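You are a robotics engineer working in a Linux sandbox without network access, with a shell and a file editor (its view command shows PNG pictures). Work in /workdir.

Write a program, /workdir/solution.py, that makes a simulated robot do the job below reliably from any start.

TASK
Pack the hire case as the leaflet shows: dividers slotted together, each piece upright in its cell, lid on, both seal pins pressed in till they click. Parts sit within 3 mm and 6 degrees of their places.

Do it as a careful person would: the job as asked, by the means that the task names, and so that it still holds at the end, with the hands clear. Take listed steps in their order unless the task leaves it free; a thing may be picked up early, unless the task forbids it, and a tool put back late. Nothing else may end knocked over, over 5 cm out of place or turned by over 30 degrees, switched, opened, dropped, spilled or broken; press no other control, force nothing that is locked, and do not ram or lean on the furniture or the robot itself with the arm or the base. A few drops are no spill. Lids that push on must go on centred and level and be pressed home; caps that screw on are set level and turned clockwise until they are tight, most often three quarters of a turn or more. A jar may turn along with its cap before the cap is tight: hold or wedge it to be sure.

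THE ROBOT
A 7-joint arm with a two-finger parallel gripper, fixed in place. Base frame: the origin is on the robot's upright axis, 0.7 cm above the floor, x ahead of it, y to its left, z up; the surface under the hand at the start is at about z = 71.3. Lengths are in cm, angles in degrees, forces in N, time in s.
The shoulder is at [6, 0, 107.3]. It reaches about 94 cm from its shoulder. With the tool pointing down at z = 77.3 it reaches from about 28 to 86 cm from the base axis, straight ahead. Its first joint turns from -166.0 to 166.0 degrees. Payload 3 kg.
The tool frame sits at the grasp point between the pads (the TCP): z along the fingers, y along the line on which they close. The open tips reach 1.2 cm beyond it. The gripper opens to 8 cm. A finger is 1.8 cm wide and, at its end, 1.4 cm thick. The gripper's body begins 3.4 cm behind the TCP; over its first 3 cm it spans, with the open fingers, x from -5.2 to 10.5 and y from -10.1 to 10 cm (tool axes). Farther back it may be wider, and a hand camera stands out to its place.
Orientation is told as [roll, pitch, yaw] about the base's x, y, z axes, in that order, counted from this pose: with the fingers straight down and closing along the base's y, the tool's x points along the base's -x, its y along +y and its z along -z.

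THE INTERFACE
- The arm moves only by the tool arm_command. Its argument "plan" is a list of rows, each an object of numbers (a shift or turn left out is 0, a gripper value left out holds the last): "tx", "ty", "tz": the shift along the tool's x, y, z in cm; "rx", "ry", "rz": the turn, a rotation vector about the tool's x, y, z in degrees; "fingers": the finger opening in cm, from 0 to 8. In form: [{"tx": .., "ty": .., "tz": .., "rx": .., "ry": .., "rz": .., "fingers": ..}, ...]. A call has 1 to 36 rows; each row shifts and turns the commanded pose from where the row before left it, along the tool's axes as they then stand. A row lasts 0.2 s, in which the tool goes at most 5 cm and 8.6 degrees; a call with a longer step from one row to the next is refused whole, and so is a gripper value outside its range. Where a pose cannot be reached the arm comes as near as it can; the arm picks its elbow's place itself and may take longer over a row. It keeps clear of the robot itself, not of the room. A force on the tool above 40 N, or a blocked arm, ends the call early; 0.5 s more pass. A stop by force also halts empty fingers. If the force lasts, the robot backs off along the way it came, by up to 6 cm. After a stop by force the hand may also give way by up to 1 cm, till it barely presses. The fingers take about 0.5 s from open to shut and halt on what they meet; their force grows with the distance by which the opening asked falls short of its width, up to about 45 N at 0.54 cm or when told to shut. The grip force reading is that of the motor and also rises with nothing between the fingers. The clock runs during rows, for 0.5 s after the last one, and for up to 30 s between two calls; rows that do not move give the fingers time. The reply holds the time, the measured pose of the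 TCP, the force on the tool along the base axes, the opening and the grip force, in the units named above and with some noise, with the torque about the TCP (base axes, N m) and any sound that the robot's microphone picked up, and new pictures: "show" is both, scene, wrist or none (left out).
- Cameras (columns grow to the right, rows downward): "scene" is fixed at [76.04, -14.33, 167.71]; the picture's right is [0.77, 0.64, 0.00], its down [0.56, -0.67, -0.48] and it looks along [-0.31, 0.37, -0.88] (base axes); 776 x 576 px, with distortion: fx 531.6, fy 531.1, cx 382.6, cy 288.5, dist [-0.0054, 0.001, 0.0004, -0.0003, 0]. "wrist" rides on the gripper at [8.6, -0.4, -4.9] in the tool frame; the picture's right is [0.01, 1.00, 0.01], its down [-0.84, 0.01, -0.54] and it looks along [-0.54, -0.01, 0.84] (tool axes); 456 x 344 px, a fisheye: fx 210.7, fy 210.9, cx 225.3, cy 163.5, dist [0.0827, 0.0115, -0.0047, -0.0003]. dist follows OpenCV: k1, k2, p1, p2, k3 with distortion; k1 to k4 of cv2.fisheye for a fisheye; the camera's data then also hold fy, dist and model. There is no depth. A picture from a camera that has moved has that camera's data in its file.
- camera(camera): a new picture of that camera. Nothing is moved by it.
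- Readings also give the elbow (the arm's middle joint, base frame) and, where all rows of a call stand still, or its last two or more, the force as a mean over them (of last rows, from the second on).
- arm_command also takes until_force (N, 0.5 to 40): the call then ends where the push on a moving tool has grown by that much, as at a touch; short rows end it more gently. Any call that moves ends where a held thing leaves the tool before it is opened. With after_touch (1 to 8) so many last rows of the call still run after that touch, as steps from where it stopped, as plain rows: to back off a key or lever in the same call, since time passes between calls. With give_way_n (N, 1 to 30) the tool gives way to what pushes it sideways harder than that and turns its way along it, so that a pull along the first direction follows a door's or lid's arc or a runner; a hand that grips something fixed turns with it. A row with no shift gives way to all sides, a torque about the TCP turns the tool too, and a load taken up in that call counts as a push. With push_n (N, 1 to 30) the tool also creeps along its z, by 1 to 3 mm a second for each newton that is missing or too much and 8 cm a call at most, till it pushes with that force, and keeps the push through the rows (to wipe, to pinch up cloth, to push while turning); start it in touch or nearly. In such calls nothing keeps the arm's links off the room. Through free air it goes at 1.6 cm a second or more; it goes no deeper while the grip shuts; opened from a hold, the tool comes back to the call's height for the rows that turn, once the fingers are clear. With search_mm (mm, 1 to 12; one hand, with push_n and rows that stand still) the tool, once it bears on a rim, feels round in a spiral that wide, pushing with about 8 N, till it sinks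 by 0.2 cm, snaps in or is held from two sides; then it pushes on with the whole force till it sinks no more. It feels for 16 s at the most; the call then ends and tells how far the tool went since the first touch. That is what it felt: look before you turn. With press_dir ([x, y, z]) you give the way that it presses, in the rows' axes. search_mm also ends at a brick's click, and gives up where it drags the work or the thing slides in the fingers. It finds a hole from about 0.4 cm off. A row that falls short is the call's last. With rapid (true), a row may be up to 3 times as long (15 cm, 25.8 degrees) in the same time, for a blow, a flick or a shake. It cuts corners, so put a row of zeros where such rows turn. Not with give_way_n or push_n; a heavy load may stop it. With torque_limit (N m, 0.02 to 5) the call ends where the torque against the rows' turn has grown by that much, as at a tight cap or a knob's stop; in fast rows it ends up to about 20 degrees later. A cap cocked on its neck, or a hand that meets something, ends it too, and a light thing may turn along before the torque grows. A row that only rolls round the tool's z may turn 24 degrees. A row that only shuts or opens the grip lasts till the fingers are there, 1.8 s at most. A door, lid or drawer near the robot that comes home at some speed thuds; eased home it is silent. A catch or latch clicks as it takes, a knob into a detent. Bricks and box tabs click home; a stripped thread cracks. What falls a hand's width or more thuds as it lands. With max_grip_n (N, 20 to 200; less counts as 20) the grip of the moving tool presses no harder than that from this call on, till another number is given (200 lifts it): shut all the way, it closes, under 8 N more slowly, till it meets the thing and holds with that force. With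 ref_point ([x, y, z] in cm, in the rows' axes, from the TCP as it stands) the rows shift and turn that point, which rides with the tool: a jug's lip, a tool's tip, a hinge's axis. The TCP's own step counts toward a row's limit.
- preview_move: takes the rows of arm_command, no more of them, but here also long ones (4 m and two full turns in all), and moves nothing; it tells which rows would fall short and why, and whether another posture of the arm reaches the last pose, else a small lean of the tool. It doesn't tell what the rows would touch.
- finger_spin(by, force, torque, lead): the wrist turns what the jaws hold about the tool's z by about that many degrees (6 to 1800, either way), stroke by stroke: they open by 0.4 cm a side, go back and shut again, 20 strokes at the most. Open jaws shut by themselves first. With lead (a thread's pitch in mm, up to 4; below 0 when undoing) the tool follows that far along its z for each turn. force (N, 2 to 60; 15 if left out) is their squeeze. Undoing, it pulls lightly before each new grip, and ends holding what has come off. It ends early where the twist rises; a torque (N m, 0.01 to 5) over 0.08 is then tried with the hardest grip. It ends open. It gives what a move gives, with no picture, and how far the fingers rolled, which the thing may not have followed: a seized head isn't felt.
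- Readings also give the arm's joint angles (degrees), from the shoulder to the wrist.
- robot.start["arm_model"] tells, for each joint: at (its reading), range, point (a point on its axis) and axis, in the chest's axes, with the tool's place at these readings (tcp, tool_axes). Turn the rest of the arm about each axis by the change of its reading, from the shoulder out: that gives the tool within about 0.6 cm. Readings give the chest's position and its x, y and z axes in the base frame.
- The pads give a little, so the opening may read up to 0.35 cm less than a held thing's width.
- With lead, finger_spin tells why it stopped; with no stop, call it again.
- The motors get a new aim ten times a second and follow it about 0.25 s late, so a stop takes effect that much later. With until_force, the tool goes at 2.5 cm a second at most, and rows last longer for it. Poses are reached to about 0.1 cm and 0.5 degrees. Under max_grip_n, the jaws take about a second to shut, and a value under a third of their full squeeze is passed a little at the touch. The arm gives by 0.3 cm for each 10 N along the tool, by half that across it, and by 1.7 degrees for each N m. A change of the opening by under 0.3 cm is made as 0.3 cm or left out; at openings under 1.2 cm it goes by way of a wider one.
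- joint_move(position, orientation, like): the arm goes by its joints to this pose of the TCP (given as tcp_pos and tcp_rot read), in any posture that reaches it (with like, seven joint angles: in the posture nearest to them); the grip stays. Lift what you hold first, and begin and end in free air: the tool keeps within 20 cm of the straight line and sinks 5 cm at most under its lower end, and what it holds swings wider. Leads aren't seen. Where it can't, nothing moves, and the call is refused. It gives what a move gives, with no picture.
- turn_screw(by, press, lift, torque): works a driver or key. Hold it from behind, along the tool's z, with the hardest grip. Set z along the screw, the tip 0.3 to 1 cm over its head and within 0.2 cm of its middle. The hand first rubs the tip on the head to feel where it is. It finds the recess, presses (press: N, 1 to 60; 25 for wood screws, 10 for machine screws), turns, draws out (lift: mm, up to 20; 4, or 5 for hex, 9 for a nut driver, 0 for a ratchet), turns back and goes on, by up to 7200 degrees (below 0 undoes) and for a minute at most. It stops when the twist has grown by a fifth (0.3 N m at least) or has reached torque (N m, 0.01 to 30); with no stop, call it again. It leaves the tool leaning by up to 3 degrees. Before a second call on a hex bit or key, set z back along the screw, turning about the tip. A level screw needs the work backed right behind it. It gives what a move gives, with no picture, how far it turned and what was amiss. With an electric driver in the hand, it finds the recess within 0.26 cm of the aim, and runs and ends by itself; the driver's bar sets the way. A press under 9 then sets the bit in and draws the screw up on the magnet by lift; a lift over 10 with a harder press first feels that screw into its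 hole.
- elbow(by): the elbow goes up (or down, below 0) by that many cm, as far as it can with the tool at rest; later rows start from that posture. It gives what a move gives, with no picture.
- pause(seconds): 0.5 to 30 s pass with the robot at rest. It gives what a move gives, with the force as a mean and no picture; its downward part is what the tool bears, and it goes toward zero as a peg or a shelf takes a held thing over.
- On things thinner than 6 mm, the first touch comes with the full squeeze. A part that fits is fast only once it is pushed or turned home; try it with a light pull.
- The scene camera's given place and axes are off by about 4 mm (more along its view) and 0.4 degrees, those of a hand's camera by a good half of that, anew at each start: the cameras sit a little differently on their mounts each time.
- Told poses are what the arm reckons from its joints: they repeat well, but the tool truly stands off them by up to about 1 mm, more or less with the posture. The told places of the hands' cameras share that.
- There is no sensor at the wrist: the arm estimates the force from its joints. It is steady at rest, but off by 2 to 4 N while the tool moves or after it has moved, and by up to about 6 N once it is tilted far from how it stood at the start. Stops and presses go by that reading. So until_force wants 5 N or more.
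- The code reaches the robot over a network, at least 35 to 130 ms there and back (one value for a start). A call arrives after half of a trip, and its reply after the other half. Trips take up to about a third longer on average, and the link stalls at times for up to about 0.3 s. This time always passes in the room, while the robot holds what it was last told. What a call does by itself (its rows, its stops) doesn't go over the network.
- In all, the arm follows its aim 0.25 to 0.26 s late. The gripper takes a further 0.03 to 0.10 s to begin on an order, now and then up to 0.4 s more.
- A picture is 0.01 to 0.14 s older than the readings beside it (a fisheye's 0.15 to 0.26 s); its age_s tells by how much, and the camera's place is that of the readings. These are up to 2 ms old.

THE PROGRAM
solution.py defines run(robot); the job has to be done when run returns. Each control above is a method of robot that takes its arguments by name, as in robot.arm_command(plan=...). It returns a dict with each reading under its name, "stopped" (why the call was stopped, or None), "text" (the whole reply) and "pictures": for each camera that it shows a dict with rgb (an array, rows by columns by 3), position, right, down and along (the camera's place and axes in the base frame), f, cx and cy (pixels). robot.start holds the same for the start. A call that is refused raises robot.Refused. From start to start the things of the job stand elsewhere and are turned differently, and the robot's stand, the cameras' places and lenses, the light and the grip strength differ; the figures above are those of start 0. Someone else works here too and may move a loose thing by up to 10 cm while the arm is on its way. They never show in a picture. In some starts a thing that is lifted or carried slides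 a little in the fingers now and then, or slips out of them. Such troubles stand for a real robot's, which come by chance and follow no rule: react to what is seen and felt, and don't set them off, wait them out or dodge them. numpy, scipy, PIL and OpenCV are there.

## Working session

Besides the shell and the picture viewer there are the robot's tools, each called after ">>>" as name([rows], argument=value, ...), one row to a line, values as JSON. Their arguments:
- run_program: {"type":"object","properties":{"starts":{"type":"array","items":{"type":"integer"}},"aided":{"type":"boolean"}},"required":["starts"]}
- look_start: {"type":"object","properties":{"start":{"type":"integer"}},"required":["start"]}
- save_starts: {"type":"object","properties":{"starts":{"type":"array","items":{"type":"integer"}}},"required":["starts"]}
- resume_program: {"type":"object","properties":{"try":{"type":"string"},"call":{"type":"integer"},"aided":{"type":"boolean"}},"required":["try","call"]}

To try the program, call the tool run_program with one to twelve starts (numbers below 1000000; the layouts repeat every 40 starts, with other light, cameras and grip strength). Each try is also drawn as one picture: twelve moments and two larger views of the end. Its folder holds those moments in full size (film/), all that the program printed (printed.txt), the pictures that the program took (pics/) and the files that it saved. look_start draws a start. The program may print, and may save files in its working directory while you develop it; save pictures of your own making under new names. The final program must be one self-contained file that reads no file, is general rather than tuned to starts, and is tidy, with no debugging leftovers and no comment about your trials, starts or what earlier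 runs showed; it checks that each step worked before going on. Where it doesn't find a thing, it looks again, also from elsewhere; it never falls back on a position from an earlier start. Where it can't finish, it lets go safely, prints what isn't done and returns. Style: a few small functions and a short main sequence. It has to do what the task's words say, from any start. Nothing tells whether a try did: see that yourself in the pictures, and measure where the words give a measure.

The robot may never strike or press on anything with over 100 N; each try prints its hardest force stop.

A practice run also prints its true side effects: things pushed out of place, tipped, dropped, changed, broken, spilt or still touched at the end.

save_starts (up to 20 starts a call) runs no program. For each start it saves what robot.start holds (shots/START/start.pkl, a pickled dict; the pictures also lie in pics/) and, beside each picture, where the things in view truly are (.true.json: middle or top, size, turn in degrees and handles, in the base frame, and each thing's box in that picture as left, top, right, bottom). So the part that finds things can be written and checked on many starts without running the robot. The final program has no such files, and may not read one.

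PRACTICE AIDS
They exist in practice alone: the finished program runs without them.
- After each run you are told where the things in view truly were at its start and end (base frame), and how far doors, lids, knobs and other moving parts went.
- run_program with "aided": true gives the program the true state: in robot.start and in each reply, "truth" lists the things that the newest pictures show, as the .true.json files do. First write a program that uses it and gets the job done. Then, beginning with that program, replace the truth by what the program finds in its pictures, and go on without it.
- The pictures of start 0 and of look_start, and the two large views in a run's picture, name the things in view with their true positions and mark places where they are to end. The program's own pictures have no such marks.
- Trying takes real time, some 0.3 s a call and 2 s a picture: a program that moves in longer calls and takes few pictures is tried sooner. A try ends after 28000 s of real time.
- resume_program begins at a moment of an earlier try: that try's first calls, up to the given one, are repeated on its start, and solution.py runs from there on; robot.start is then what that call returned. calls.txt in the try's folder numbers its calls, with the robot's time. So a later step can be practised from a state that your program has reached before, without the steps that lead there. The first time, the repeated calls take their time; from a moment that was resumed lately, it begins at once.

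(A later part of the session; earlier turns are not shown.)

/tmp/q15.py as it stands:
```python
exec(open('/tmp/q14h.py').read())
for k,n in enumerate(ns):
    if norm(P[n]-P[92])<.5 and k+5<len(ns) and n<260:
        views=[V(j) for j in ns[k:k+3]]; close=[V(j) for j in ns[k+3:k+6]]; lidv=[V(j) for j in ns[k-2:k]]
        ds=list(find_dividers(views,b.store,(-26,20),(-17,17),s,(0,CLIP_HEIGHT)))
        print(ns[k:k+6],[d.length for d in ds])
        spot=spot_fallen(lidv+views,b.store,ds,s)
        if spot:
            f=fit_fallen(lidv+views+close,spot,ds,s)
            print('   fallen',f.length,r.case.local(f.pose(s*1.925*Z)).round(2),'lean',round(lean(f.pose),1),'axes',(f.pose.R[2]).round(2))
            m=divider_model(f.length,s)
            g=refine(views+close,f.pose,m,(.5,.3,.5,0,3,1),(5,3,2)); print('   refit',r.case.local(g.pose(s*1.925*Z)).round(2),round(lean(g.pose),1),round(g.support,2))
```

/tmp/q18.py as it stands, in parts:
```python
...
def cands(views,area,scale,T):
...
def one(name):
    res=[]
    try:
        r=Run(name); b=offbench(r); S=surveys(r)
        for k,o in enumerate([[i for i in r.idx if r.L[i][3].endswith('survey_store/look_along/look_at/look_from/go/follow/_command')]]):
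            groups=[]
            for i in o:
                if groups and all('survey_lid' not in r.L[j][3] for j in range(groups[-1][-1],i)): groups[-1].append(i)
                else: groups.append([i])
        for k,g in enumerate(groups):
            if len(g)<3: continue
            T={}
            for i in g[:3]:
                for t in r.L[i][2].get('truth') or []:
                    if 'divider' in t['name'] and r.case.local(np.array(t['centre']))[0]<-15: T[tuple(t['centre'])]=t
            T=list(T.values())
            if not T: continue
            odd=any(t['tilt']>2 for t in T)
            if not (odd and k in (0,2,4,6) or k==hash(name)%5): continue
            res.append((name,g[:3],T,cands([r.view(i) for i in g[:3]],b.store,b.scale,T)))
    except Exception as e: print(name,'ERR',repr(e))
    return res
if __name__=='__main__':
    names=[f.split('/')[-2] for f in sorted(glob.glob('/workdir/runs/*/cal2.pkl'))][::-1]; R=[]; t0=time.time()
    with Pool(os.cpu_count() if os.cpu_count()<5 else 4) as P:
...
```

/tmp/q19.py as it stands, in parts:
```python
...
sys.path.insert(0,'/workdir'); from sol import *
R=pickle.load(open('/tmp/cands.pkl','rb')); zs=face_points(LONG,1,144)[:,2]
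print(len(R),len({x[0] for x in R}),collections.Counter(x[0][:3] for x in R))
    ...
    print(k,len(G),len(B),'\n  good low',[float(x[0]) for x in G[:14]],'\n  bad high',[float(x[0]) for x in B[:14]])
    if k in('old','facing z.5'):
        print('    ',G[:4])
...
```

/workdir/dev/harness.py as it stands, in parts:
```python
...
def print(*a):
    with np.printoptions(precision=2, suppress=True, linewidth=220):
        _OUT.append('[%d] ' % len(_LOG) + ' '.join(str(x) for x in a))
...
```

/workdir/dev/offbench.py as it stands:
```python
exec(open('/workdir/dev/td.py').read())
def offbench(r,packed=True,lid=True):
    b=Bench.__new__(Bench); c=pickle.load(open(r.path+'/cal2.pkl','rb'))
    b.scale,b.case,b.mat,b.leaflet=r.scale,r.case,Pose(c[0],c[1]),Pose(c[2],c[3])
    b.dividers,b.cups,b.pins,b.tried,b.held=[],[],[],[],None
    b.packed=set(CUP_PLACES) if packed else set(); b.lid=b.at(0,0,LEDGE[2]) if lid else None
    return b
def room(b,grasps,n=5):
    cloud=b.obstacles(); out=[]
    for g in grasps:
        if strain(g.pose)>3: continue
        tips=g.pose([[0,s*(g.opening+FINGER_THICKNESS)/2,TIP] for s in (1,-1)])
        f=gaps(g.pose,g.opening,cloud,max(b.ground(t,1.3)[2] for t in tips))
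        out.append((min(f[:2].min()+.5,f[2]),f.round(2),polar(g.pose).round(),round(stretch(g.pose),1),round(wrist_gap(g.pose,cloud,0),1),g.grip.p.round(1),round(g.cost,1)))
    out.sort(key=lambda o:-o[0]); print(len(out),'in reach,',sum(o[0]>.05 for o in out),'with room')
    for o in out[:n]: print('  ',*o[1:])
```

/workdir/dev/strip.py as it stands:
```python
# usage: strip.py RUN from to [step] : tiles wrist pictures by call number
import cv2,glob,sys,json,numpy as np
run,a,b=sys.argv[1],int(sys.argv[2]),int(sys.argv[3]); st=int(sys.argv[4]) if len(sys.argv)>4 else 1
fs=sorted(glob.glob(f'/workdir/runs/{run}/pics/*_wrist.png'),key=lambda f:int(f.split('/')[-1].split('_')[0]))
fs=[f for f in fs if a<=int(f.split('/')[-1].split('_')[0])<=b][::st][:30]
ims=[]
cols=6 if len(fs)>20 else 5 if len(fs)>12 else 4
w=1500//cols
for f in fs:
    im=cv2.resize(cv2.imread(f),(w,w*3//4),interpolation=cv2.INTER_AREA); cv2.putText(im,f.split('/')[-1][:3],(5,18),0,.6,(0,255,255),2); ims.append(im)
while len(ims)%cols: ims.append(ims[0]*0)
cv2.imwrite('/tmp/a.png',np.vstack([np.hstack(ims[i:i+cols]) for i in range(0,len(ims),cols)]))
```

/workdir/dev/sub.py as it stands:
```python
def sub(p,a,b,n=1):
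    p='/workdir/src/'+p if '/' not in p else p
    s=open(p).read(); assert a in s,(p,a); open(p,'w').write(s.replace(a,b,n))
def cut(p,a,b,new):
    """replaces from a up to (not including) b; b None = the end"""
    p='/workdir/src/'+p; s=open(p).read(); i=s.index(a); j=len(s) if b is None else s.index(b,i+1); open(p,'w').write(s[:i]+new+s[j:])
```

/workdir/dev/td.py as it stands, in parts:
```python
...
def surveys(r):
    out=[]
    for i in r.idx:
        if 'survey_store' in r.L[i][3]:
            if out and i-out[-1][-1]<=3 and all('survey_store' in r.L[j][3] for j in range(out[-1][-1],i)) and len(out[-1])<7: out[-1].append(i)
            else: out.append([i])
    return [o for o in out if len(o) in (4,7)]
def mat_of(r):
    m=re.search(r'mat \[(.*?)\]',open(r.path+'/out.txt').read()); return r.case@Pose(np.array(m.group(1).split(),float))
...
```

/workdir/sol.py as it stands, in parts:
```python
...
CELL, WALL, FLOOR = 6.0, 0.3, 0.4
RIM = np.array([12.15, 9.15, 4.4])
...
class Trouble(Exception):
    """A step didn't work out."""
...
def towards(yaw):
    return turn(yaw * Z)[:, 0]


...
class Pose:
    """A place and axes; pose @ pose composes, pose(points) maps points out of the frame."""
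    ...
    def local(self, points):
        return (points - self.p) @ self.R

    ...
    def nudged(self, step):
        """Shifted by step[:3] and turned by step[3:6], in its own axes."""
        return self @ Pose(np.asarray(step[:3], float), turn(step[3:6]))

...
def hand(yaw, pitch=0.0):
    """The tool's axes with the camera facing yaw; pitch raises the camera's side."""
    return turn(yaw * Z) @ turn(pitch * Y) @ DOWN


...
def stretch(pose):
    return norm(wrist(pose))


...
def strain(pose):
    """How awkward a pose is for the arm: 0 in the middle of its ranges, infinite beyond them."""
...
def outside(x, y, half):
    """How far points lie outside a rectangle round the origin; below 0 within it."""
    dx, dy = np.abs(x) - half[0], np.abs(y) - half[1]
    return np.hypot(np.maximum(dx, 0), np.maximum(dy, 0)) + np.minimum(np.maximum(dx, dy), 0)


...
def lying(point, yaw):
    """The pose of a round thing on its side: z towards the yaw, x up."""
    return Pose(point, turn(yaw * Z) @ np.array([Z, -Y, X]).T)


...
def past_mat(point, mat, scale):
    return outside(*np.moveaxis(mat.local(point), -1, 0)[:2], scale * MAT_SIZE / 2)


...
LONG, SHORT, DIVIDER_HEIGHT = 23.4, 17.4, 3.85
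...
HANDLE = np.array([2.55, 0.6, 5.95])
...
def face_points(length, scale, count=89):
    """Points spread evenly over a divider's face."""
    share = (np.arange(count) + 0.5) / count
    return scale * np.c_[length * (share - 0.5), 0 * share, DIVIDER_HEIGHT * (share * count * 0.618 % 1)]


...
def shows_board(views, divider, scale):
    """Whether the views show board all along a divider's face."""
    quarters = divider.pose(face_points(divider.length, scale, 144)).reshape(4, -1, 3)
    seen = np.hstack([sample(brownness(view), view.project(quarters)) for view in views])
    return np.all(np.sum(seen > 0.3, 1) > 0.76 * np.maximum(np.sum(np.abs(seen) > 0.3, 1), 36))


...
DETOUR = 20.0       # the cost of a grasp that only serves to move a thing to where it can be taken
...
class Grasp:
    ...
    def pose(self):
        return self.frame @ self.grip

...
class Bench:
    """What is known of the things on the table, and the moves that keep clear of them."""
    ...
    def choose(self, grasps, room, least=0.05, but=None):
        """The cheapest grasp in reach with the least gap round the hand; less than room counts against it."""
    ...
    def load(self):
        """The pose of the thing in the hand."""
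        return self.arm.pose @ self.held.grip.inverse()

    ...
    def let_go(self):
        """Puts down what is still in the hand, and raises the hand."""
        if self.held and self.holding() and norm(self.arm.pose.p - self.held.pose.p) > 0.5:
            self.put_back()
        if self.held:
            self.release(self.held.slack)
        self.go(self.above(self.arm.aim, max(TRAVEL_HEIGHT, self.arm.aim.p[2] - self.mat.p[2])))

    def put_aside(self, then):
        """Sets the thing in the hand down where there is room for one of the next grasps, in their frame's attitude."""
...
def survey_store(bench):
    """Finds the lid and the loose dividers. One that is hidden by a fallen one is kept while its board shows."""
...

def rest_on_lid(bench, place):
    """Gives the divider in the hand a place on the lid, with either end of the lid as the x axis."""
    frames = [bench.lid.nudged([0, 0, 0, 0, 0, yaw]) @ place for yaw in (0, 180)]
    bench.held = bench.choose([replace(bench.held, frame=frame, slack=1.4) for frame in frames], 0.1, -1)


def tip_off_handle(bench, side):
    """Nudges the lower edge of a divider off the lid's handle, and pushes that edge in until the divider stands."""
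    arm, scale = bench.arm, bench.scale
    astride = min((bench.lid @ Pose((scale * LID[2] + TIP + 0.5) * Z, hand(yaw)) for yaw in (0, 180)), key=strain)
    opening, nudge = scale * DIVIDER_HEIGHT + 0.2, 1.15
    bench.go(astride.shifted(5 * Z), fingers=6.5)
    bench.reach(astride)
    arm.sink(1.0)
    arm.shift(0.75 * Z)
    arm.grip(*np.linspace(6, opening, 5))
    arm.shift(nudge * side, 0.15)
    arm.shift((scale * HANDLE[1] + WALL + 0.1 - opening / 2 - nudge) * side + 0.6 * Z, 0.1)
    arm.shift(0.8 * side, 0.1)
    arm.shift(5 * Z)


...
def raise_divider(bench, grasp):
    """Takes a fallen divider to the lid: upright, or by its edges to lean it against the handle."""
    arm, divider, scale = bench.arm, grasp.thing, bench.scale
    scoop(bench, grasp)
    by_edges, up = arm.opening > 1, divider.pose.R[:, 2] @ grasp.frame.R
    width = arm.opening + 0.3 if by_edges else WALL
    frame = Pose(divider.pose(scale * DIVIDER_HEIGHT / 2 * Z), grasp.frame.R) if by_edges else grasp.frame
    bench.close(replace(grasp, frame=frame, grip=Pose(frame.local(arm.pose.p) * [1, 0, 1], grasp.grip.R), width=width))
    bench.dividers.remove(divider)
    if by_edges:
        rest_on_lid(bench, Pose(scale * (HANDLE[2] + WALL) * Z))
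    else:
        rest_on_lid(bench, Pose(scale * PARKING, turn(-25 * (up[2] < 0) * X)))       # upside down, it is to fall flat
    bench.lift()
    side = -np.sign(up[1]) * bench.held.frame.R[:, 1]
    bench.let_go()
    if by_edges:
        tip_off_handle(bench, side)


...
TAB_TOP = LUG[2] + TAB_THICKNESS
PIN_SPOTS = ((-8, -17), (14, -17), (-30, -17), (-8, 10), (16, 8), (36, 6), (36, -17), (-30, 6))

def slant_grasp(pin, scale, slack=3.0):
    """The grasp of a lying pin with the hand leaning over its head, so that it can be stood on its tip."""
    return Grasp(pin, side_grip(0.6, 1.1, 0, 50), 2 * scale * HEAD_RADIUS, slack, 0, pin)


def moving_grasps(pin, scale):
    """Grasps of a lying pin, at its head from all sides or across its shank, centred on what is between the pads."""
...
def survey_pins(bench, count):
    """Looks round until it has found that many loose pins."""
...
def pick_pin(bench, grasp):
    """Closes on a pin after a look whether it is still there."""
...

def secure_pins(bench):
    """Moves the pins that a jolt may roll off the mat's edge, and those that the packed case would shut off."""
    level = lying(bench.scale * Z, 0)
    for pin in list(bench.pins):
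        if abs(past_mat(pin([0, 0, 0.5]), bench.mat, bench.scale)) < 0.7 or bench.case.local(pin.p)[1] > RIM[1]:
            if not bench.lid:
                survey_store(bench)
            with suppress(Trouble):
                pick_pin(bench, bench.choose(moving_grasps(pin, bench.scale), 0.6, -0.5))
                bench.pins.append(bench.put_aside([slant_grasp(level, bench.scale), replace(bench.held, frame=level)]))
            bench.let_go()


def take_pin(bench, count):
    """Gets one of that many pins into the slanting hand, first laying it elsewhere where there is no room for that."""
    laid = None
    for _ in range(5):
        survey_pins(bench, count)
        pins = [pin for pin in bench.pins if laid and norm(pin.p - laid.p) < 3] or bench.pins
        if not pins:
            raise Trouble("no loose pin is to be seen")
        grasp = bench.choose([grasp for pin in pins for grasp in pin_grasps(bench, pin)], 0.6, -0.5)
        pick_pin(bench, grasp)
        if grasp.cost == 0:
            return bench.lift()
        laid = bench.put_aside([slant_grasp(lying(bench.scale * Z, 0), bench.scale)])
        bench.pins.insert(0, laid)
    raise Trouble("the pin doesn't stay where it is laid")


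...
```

```bash
cd /workdir && python3 - <<'E'
s=open('/tmp/q18.py').read()
s=s.replace("r=Run(name); b=offbench(r); S=surveys(r)","r=Run(name); b=Bench.__new__(Bench); b.scale=r.scale; b.mat=offbench(r).mat if os.path.exists(r.path+'/cal2.pkl') else mat_of(r)")
s=s.replace("if not (odd and k in (0,2,4,6) or k==hash(name)%5): continue","key=tuple(sorted(tuple(np.round(t['centre'])) for t in T if t['tilt']>2))\n            if not odd or key in keys: continue\n            keys.add(key)").replace("    res=[]\n","    res=[]; keys=set()\n")
s=s.replace("runs/*/cal2.pkl","runs/*/cal.pkl").replace("/tmp/cands.pkl","/tmp/cands2.pkl")
open('/tmp/q18b.py','w').write(s)
E
time python3 /tmp/q18b.py 2>&1 | tail -5
sed -e "s#R=pickle.load(open('/tmp/cands.pkl','rb'))#R=pickle.load(open('/tmp/cands2.pkl','rb'))#" -e "s#('old','facing z.5')#('old','plain z.5')#" -e "s#B\[:8\]#B[:26]#" /tmp/q19.py > /tmp/q19b.py; python3 /tmp/q19b.py | sed 's/np.float64//g'
```

```text
010_start3 ERR AttributeError("'NoneType' object has no attribute 'group'")
010_start2 ERR AttributeError("'NoneType' object has no attribute 'group'")
010_start1 ERR AttributeError("'NoneType' object has no attribute 'group'")
010_start0 ERR AttributeError("'NoneType' object has no attribute 'group'")
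275 11
11 7 Counter({'062': 2, '051': 2, '042': 2, '037': 2, '078': 1, '045': 1, '041': 1})
old 12 13 
  good low [0.76, 0.92, 0.92, 0.95, 0.95, 0.96, 0.98, 0.98, 0.98, 0.98, 0.99, 1.0] 
  bad high [0.56, 0.22, 0.03, 0.02, 0.01, 0.0, 0.0, 0.0, 0.0, 0.0, 0.0, 0.0, 0.0]
     [((0.76), '078_start234', 17, 6), ((0.92), '051_start125', 95, 0), ((0.92), '051_start125', 152, 0), ((0.95), '042_start108', 236, 4)]
     ((0.56), '042_start108', 236, 23.4, 'short', 4, [-0.4, -0.1, -0.0])
     ((0.22), '051_start125', 152, 23.4, 'short', 0, [0.6, 0.0, -0.0])
     ((0.03), '042_start108', 155, 23.4, 'short', 4, [1.5, -2.5, -0.0])
     ((0.02), '078_start234', 17, 23.4, 'short', 0, [2.9, -0.1, 0.0])
     ((0.01), '078_start234', 17, 23.4, 'short', 0, [3.0, -0.1, 0.0])
     ((0.0), '078_start234', 17, 23.4, 'short', 0, [2.9, -0.1, 0.0])
     ((0.0), '051_start125', 152, 23.4, 'short', 0, [3.0, 0.0, -0.0])
     ((0.0), '051_start125', 152, 23.4, 'short', 0, [-0.1, 2.6, -0.0])
     ((0.0), '051_start125', 95, 23.4, 'short', 0, [3.0, 0.0, -0.0])
     ((0.0), '051_start125', 95, 23.4, 'short', 0, [-0.1, 2.6, -0.0])
     ((0.0), '051_start125', 95, 23.4, 'short', 0, [-3.0, 0.0, -0.0])
     ((0.0), '041_start83', 183, 23.4, 'short', 17, [-12.5, 15.2, 0.9])
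     ((0.0), '041_start83', 183, 17.4, 'short', 17, [-10.8, 13.7, -0.6])
facing 12 13 
  good low [0.77, 0.91, 0.91, 0.93, 0.95, 0.96, 0.97, 0.97, 0.97, 0.98, 0.99, 1.0] 
  bad high [0.63, 0.29, 0.04, 0.01, 0.0, 0.0, 0.0, 0.0, 0.0, 0.0, 0.0, 0.0, 0.0]
facing2 12 13 
  good low [0.78, 0.9, 0.91, 0.92, 0.94, 0.96, 0.97, 0.97, 0.98, 0.98, 0.98, 1.0] 
  bad high [0.73, 0.2, 0.07, 0.0, 0.0, 0.0, 0.0, 0.0, 0.0, 0.0, 0.0, 0.0, 0.0]
facing z.5 12 13 
  good low [0.91, 0.95, 0.95, 0.96, 0.98, 0.98, 0.98, 0.98, 0.98, 0.99, 0.99, 1.0] 
  bad high [0.68, 0.33, 0.01, 0.01, 0.0, 0.0, 0.0, 0.0, 0.0, 0.0, 0.0, 0.0, 0.0]
facing z.8 12 13 
  good low [0.91, 0.96, 0.97, 0.97, 0.98, 0.98, 0.98, 0.98, 0.98, 0.99, 1.0, 1.0] 
  bad high [0.67, 0.32, 0.01, 0.01, 0.0, 0.0, 0.0, 0.0, 0.0, 0.0, 0.0, 0.0, 0.0]
plain z.5 12 13 
  good low [0.84, 0.95, 0.95, 0.97, 0.98, 0.99, 0.99, 0.99, 0.99, 0.99, 0.99, 1.0] 
  bad high [0.61, 0.23, 0.02, 0.01, 0.01, 0.0, 0.0, 0.0, 0.0, 0.0, 0.0, 0.0, 0.0]
     [((0.84), '078_start234', 17, 6), ((0.95), '051_start125', 95, 0), ((0.95), '051_start125', 152, 0), ((0.97), '051_start125', 152, 0)]
     ((0.61), '042_start108', 236, 23.4, 'short', 4, [-0.4, -0.1, -0.0])
     ((0.23), '051_start125', 152, 23.4, 'short', 0, [0.6, 0.0, -0.0])
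     ((0.02), '042_start108', 155, 23.4, 'short', 4, [1.5, -2.5, -0.0])
     ((0.01), '078_start234', 17, 23.4, 'short', 0, [3.0, -0.1, 0.0])
     ((0.01), '078_start234', 17, 23.4, 'short', 0, [2.9, -0.1, 0.0])
     ((0.0), '078_start234', 17, 23.4, 'short', 0, [2.9, -0.1, 0.0])
     ((0.0), '051_start125', 152, 23.4, 'short', 0, [3.0, 0.0, -0.0])
     ((0.0), '051_start125', 152, 23.4, 'short', 0, [-0.1, 2.6, -0.0])
     ((0.0), '051_start125', 95, 23.4, 'short', 0, [3.0, 0.0, -0.0])
     ((0.0), '051_start125', 95, 23.4, 'short', 0, [-0.1, 2.6, -0.0])
     ((0.0), '051_start125', 95, 23.4, 'short', 0, [-3.0, 0.0, -0.0])
     ((0.0), '041_start83', 183, 23.4, 'short', 17, [-12.5, 15.2, 0.9])
     ((0.0), '041_start83', 183, 17.4, 'short', 17, [-10.8, 13.7, -0.6])
real	0m11.077s
user	0m20.082s
sys	0m0.500s
```

```bash
cd /workdir && python3 - <<'E'
s=open('/tmp/q18b.py').read()
s=s.replace("r.L[i][3].endswith('survey_store/look_along/look_at/look_from/go/follow/_command')","'survey_store' in r.L[i][3] and 'survey_lid' not in r.L[i][3]")
s=s.replace("if groups and all('survey_lid' not in r.L[j][3] for","if groups and all('survey_lid' not in r.L[j][3] and 'survey_store' in r.L[j][3] for")
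s=s.replace("            if len(g)<3: continue\n","            if len(g)<3: continue\n            if len(g)%3==1: g=g[1:]\n")
open('/tmp/q18b.py','w').write(s)
E
time python3 /tmp/q18b.py 2>&1 | tail -1;  python3 /tmp/q19b.py | sed 's/np.float64//g' | cut -c1-170 | grep -v "((0.[0-3]"
```

```text
275 97
97 32 Counter({'022': 23, '021': 20, '027': 14, '036': 9, '024': 8, '016': 4, '062': 2, '051': 2, '042': 2, '037': 2, '023': 2, '020': 2, '078': 1, '045': 1, '041': 1, '0
old 158 157 
  good low [0.32, 0.4, 0.65, 0.76, 0.78, 0.92, 0.92, 0.92, 0.92, 0.94, 0.94, 0.94, 0.94, 0.95] 
  bad high [0.98, 0.97, 0.97, 0.96, 0.96, 0.95, 0.95, 0.67, 0.61, 0.56, 0.48, 0.47, 0.46, 0.46]
     ((0.98), '021_start7', 111, 23.4, 'long ', 12, [0.0, -0.3, -0.0])
     ((0.97), '021_start7', 111, 17.4, 'long ', 12, [-3.1, -0.3, -0.0])
     ((0.97), '021_start7', 35, 17.4, 'long ', 50, [1.0, -2.0, 0.2])
     ((0.96), '021_start7', 86, 17.4, 'long ', 12, [-3.1, -0.3, -0.0])
     ((0.96), '021_start7', 63, 17.4, 'long ', 18, [-3.1, -0.4, -0.0])
     ((0.95), '021_start7', 86, 23.4, 'long ', 12, [0.0, -0.4, -0.0])
     ((0.95), '021_start7', 63, 23.4, 'long ', 18, [-0.0, -0.4, -0.0])
     ((0.67), '020_start13', 61, 23.4, 'short', 0, [-0.5, 0.0, -0.0])
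     ((0.61), '022_start13', 113, 23.4, 'short', 5, [0.1, -0.0, 0.1])
     ((0.56), '042_start108', 236, 23.4, 'short', 4, [-0.4, -0.1, -0.0])
     ((0.48), '014_start5', 240, 23.4, 'short', 7, [0.1, 0.1, 0.4])
     ((0.47), '036_start73', 354, 23.4, 'short', 0, [0.3, -0.0, 0.0])
     ((0.46), '036_start70', 131, 23.4, 'short', 0, [0.2, -0.0, -0.1])
     ((0.46), '027_start2', 180, 23.4, 'short', 0, [0.4, 0.0, -0.0])
     ((0.46), '021_start7', 86, 23.4, 'short', 0, [0.3, 0.1, -0.0])
     ((0.42), '022_start7', 170, 23.4, 'short', 0, [0.4, 0.1, -0.0])
     ((0.4), '021_start7', 326, 23.4, 'short', 0, [0.3, 0.0, -0.0])
facing 158 157 
  good low [0.32, 0.33, 0.53, 0.59, 0.7, 0.77, 0.84, 0.88, 0.91, 0.91, 0.92, 0.92, 0.93, 0.93] 
  bad high [0.97, 0.94, 0.94, 0.89, 0.77, 0.7, 0.7, 0.7, 0.69, 0.63, 0.48, 0.45, 0.45, 0.44]
facing2 158 157 
  good low [0.31, 0.31, 0.36, 0.57, 0.61, 0.66, 0.68, 0.78, 0.84, 0.85, 0.9, 0.91, 0.91, 0.91] 
  bad high [0.97, 0.86, 0.81, 0.76, 0.73, 0.71, 0.7, 0.57, 0.48, 0.48, 0.45, 0.44, 0.43, 0.39]
facing z.5 158 157 
  good low [0.33, 0.34, 0.51, 0.61, 0.71, 0.77, 0.91, 0.91, 0.94, 0.95, 0.95, 0.95, 0.95, 0.95] 
  bad high [0.97, 0.93, 0.92, 0.82, 0.76, 0.72, 0.7, 0.68, 0.68, 0.68, 0.51, 0.47, 0.46, 0.45]
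facing z.8 158 157 
  good low [0.31, 0.32, 0.48, 0.58, 0.69, 0.76, 0.91, 0.91, 0.95, 0.96, 0.96, 0.96, 0.97, 0.97] 
  bad high [0.96, 0.92, 0.91, 0.82, 0.75, 0.72, 0.72, 0.67, 0.67, 0.66, 0.53, 0.49, 0.48, 0.47]
plain z.5 158 157 
  good low [0.33, 0.4, 0.66, 0.79, 0.84, 0.95, 0.95, 0.95, 0.96, 0.96, 0.96, 0.96, 0.97, 0.97] 
  bad high [0.97, 0.97, 0.97, 0.96, 0.95, 0.94, 0.94, 0.68, 0.62, 0.61, 0.49, 0.48, 0.48, 0.47]
     ((0.97), '021_start7', 111, 23.4, 'long ', 12, [0.0, -0.3, -0.0])
     ((0.97), '021_start7', 111, 17.4, 'long ', 12, [-3.1, -0.3, -0.0])
     ((0.97), '021_start7', 35, 17.4, 'long ', 50, [1.0, -2.0, 0.2])
     ((0.96), '021_start7', 86, 17.4, 'long ', 12, [-3.1, -0.3, -0.0])
     ((0.95), '021_start7', 63, 17.4, 'long ', 18, [-3.1, -0.4, -0.0])
     ((0.94), '021_start7', 86, 23.4, 'long ', 12, [0.0, -0.4, -0.0])
     ((0.94), '021_start7', 63, 23.4, 'long ', 18, [-0.0, -0.4, -0.0])
     ((0.68), '020_start13', 61, 23.4, 'short', 0, [-0.5, 0.0, -0.0])
     ((0.62), '022_start13', 113, 23.4, 'short', 5, [0.1, -0.0, 0.1])
     ((0.61), '042_start108', 236, 23.4, 'short', 4, [-0.4, -0.1, -0.0])
     ((0.49), '014_start5', 240, 23.4, 'short', 7, [0.1, 0.1, 0.4])
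     ((0.48), '036_start73', 354, 23.4, 'short', 0, [0.3, -0.0, 0.0])
     ((0.48), '021_start7', 86, 23.4, 'short', 0, [0.3, 0.1, -0.0])
     ((0.47), '036_start70', 131, 23.4, 'short', 0, [0.2, -0.0, -0.1])
     ((0.47), '027_start2', 180, 23.4, 'short', 0, [0.4, 0.0, -0.0])
     ((0.43), '022_start7', 170, 23.4, 'short', 0, [0.4, 0.1, -0.0])
     ((0.43), '021_start7', 326, 23.4, 'short', 0, [0.3, 0.0, -0.0])
real	0m58.785s
user	1m52.104s
sys	0m1.224s
```

```bash
cd /workdir && python3 - <<'E'
exec(open('dev/sub.py').read())
sub('d_parts.py','''    """Whether the views show board all along a divider's face."""
    quarters = divider.pose(face_points(divider.length, scale, 144)).reshape(4, -1, 3)''','''    """Whether the views show board all along a divider's face; its foot, which may be off the plumb, is left out."""
    quarters = divider.pose(face_points(divider.length, scale, 144) * [1, 1, 0.87] + 0.5 * Z).reshape(4, -1, 3)''')
sub('d_parts.py','> 0.76 * np.maximum','> 0.72 * np.maximum')
E
cat src/*.py > sol.py; python3 /tmp/q15.py; python3 dev/watch.py 075_start234 252 400 29 72 77 18 1
```

```text
{'name': 'long divider', 'centre': [22.4, 58.3, 75.6], 'size': [23.6, 0.3, 3.9], 'yaw': 141.0, 'tilt': 6, 'foot_top_z': [72.8, 78.4]}
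true middle [-30.61   -9.317   2.79 ]
[56, 58, 59, 61, 63, 71] [23.4, 23.4, 17.4, 17.4, 17.4]
[92, 93, 94, 97, 98, 106] [23.4, 17.4, 17.4, 17.4]
[138, 139, 140, 142, 144, 145] [23.4, 17.4, 17.4, 17.4]
[166, 167, 168, 170, 172, 173] [23.4, 17.4, 17.4, 17.4]
[193, 195, 196, 198, 199, 200] [23.4, 17.4, 17.4, 17.4]
[223, 224, 225, 227, 228, 229] [23.4, 17.4, 17.4, 17.4]
[249, 250, 251, 252, 253, 255] [23.4, 17.4, 17.4, 17.4]
42
```

View /tmp/a.png

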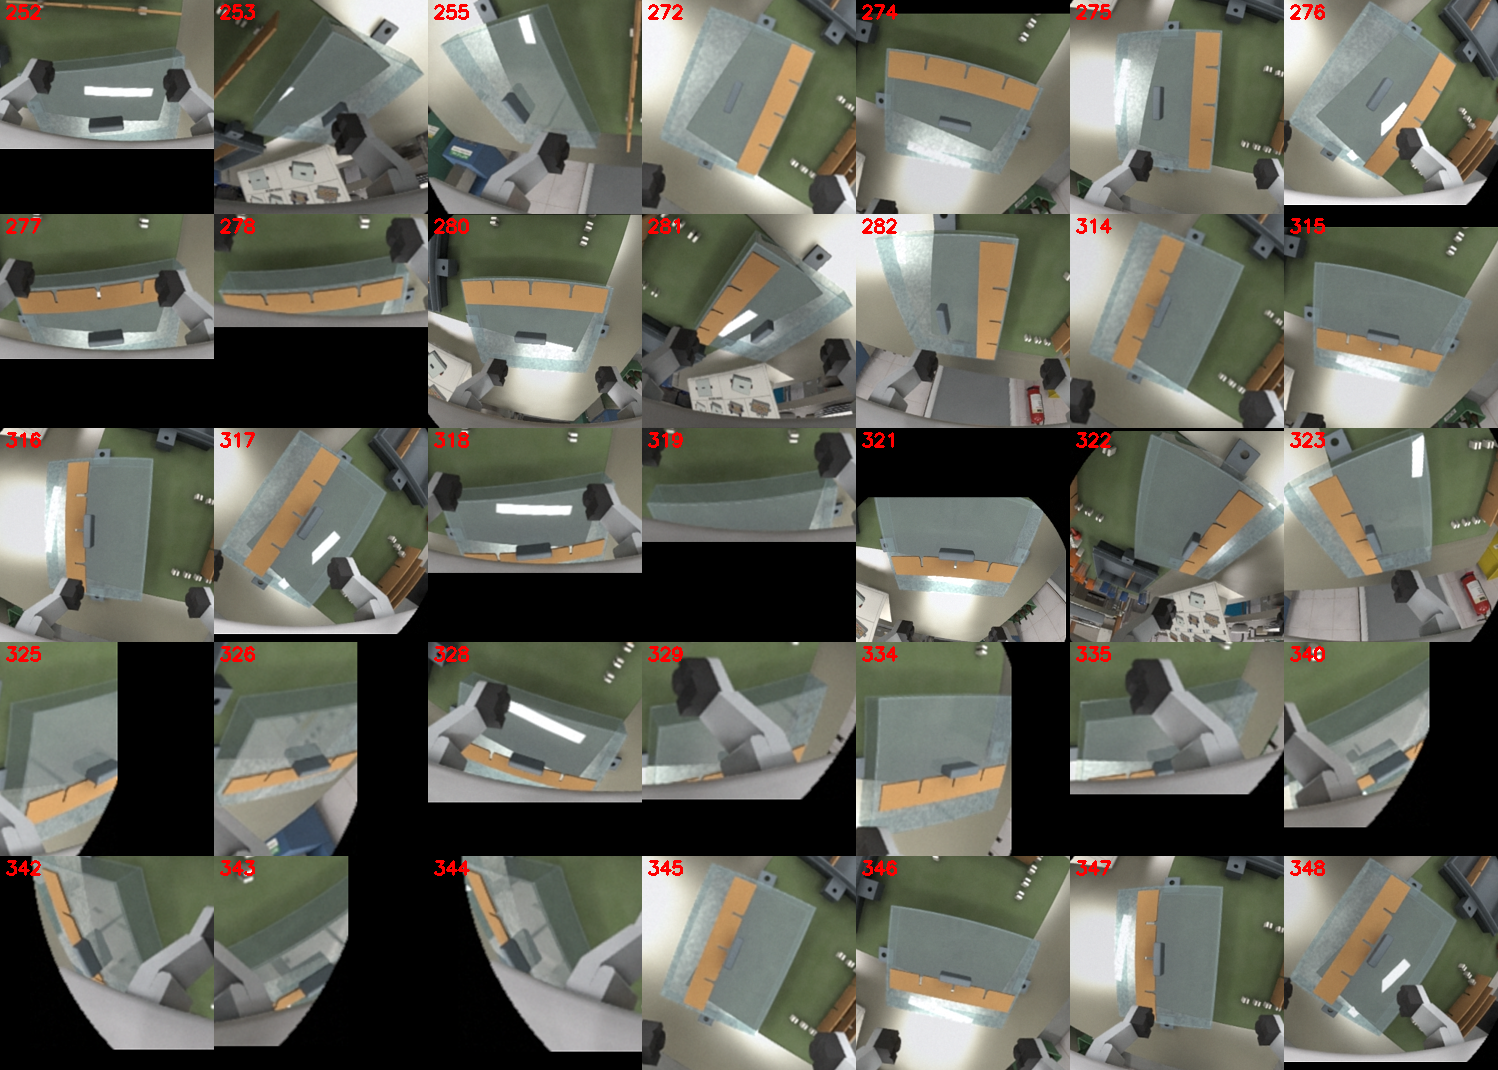

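```bash
cd /workdir && python3 - <<'E'
import sys; sys.path.insert(0,'/workdir')
from sol import *
for x in (-10,-5,0,5,10):
    p=Pose(np.array([32.1,76.9,77.8])+x*towards(-28),hand(152)); print(x,round(stretch(p),1),strain(p))
E
awk '$2>730 && $2<830' runs/075_start234/calls.txt | tr '\n' ';'; echo; cat runs/075_start246/printed.txt | head -5; python3 dev/strip.py 075_start246 560 700 2
```

```text
-10 75.1 inf
-5 73.9 inf
0 72.9 inf
5 72.3 inf
10 72.0 inf
199 731.8 s arm_command;200 734.5 s arm_command;201 740.9 s arm_command;202 742.8 s arm_command;203 744.6 s arm_command;204 748.9 s arm_command;205 753.3 s arm_command;206 759.2 s arm_command;207 760.5 s preview_move;208 762.8 s arm_command;209 766.6 s arm_command;210 768.6 s arm_command;211 770.1 s arm_command;212 770.9 s arm_command;213 772.8 s arm_command;214 772.9 s preview_move;215 775.0 s arm_command;216 781.4 s arm_command;217 783.7 s arm_command;218 785.7 s arm_command;219 787.6 s arm_command;220 789.0 s arm_command;221 790.7 s arm_command;222 791.9 s arm_command;223 799.6 s arm_command;224 804.2 s arm_command;225 808.8 s arm_command;226 811.5 s arm_command;227 817.9 s arm_command;228 819.8 s arm_command;229 821.6 s arm_command;230 825.9 s arm_command;231 829.3 s arm_command;
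The case is packed and sealed.
```

View /tmp/a.png

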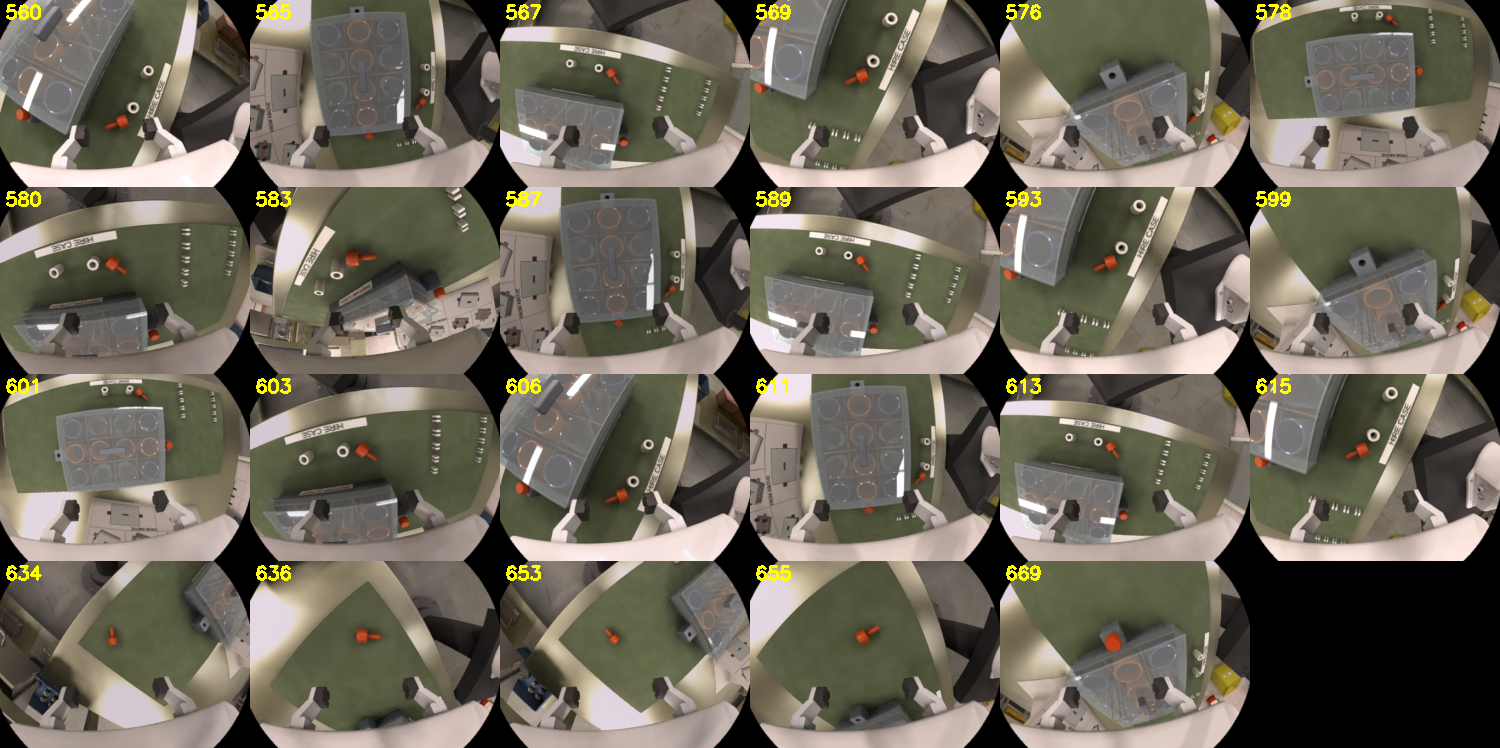

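```bash
cd /workdir && python3 - <<'E'
import glob,re,collections
D=collections.defaultdict(list); early=[]
for f in sorted(glob.glob('runs/0[4-7]*/out.txt')):
    n=f.split('/')[1]; t=open(f).read()
    if '  lid at' not in t or '] floor' not in t: continue
    k=int(n.split('start')[1])%40; late=t[t.index('  lid at'):]
    D[k].append((n[:3],late.count('TROUBLE'),late.count('  aside')))
    e=t[:t.index('] floor')]
    if '  grasp' in e: early.append((n,e.count('  grasp'),e.count('  aside')))
for k in sorted(D):
    if sum(x[1] for x in D[k]) or k in (5,6,12,16,18,23,24,33,34,36): print(k,D[k])
print(len(early),sum(e[1] for e in early),sum(e[2] for e in early),[e for e in early if e[1]!=e[2]])
E
```

```text
2 [('051', 0, 2), ('062', 0, 2), ('065', 2, 4)]
3 [('041', 1, 2), ('051', 0, 2), ('062', 0, 2), ('065', 0, 2)]
4 [('051', 1, 2), ('066', 7, 1), ('067', 0, 2)]
5 [('041', 0, 2), ('051', 0, 2), ('066', 0, 2)]
6 [('041', 0, 3), ('051', 0, 3), ('066', 0, 2)]
8 [('041', 0, 3), ('051', 1, 3), ('066', 0, 2)]
11 [('041', 0, 2), ('051', 1, 2), ('066', 1, 2)]
12 [('051', 0, 2), ('066', 0, 3)]
16 [('041', 0, 2), ('067', 0, 2)]
18 [('041', 0, 2), ('067', 14, 1)]
22 [('042', 12, 2), ('067', 0, 1)]
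23 [('042', 0, 2), ('070', 1, 2)]
24 [('042', 0, 3), ('070', 1, 3)]
29 [('042', 0, 2), ('070', 1, 4)]
30 [('042', 8, 2), ('070', 0, 2)]
33 [('062', 0, 1), ('070', 0, 1)]
34 [('062', 0, 2), ('070', 0, 2)]
36 [('062', 7, 1)]
12 13 13 []
```

```bash
cd /workdir && python3 - <<'E'
exec(open('dev/sub.py').read())
cut('j_pins.py','def secure_pins(bench):','def take_pin(','''def secure_pins(bench):
    """Moves the pins that a jolt may roll off the mat's edge, and those that the packed case would shut in."""
    level = lying(bench.scale * Z, 0)
    for pin in list(bench.pins):
        at_edge = abs(past_mat(pin([0, 0, 0.5]), bench.mat, bench.scale)) < 0.7
        in_lane = outside(*(bench.mat.local(pin.p) / bench.scale - LANE)[:2], LANE_SIZE) < 0
        if at_edge or in_lane or bench.case.local(pin.p)[1] > RIM[1]:
            if not bench.lid:
                survey_store(bench)
            with suppress(Trouble):
                pick_pin(bench, bench.choose(moving_grasps(pin, bench.scale), 0.6, 0.2 if in_lane else -0.5))
                bench.pins.append(bench.put_aside([slant_grasp(level, bench.scale), replace(bench.held, frame=level)]))
            bench.let_go()


''')
sub('j_pins.py','PIN_SPOTS =','LANE, LANE_SIZE = np.array([0, -8.8, 0]), (8.8, 3.8)        # on the mat, between the case and the tubes\nPIN_SPOTS =')
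cut('g_dividers.py','def rest_on_lid(','def tip_off_handle(','''def rest_on_lid(bench, place, beside=0.0):
    """Gives the divider in the hand a place on the lid, either way round; best where it can be reached beside that."""
    frames = [bench.lid.nudged([0, 0, 0, 0, 0, yaw]) @ place for yaw in (0, 180)]
    costs = [DETOUR * (strain(frame @ Pose(beside * Y) @ bench.held.grip) == np.inf) for frame in frames]
    rests = [replace(bench.held, frame=frame, slack=1.4, cost=cost) for frame, cost in zip(frames, costs)]
    bench.held = bench.choose(rests, 0.1, -1)


''')
sub('g_dividers.py','rest_on_lid(bench, Pose(scale * (HANDLE[2] + WALL) * Z))','rest_on_lid(bench, Pose(scale * (HANDLE[2] + WALL) * Z), -np.sign(up[1]) * DIVIDER_HEIGHT)')
E
cat src/*.py > sol.py; grep -n "def outside" -A4 sol.py; python3 - <<'E'
import sys,pickle; sys.path.insert(0,'/workdir')
from sol import *
D=pickle.load(open('/tmp/pins40.pkl','rb'))
print([(k,Pose(*m).local(p)[:2].round(1).tolist()) for k,(n,s,c,m,l,pins) in D.items() for p,_,_ in pins if outside(*(Pose(*m).local(p)/s-LANE)[:2],LANE_SIZE)<0])
E
cat > dev/_x.py <<'E'
def pack_dividers(bench):
    survey_pins(bench, 2)
    raise Trouble("this test ends here")
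E
dev/mk.sh dev/_x.py dev/harness.py
```

```text
630:def outside(x, y, half):
631-    """How far points lie outside a rectangle round the origin; below 0 within it."""
632-    dx, dy = np.abs(x) - half[0], np.abs(y) - half[1]
633-    return np.hypot(np.maximum(dx, 0), np.maximum(dy, 0)) + np.minimum(np.maximum(dx, dy), 0)
634-
[(5, [-7.1, -8.9]), (6, [-6.8, -11.4]), (12, [5.8, -9.5]), (16, [-6.9, -9.9]), (18, [1.0, -7.8]), (23, [0.3, -9.0]), (24, [-4.0, -8.2]), (33, [-6.7, -9.3]), (34, [-7.9, -12.0]), (36, [-0.1, -9.8])]
```

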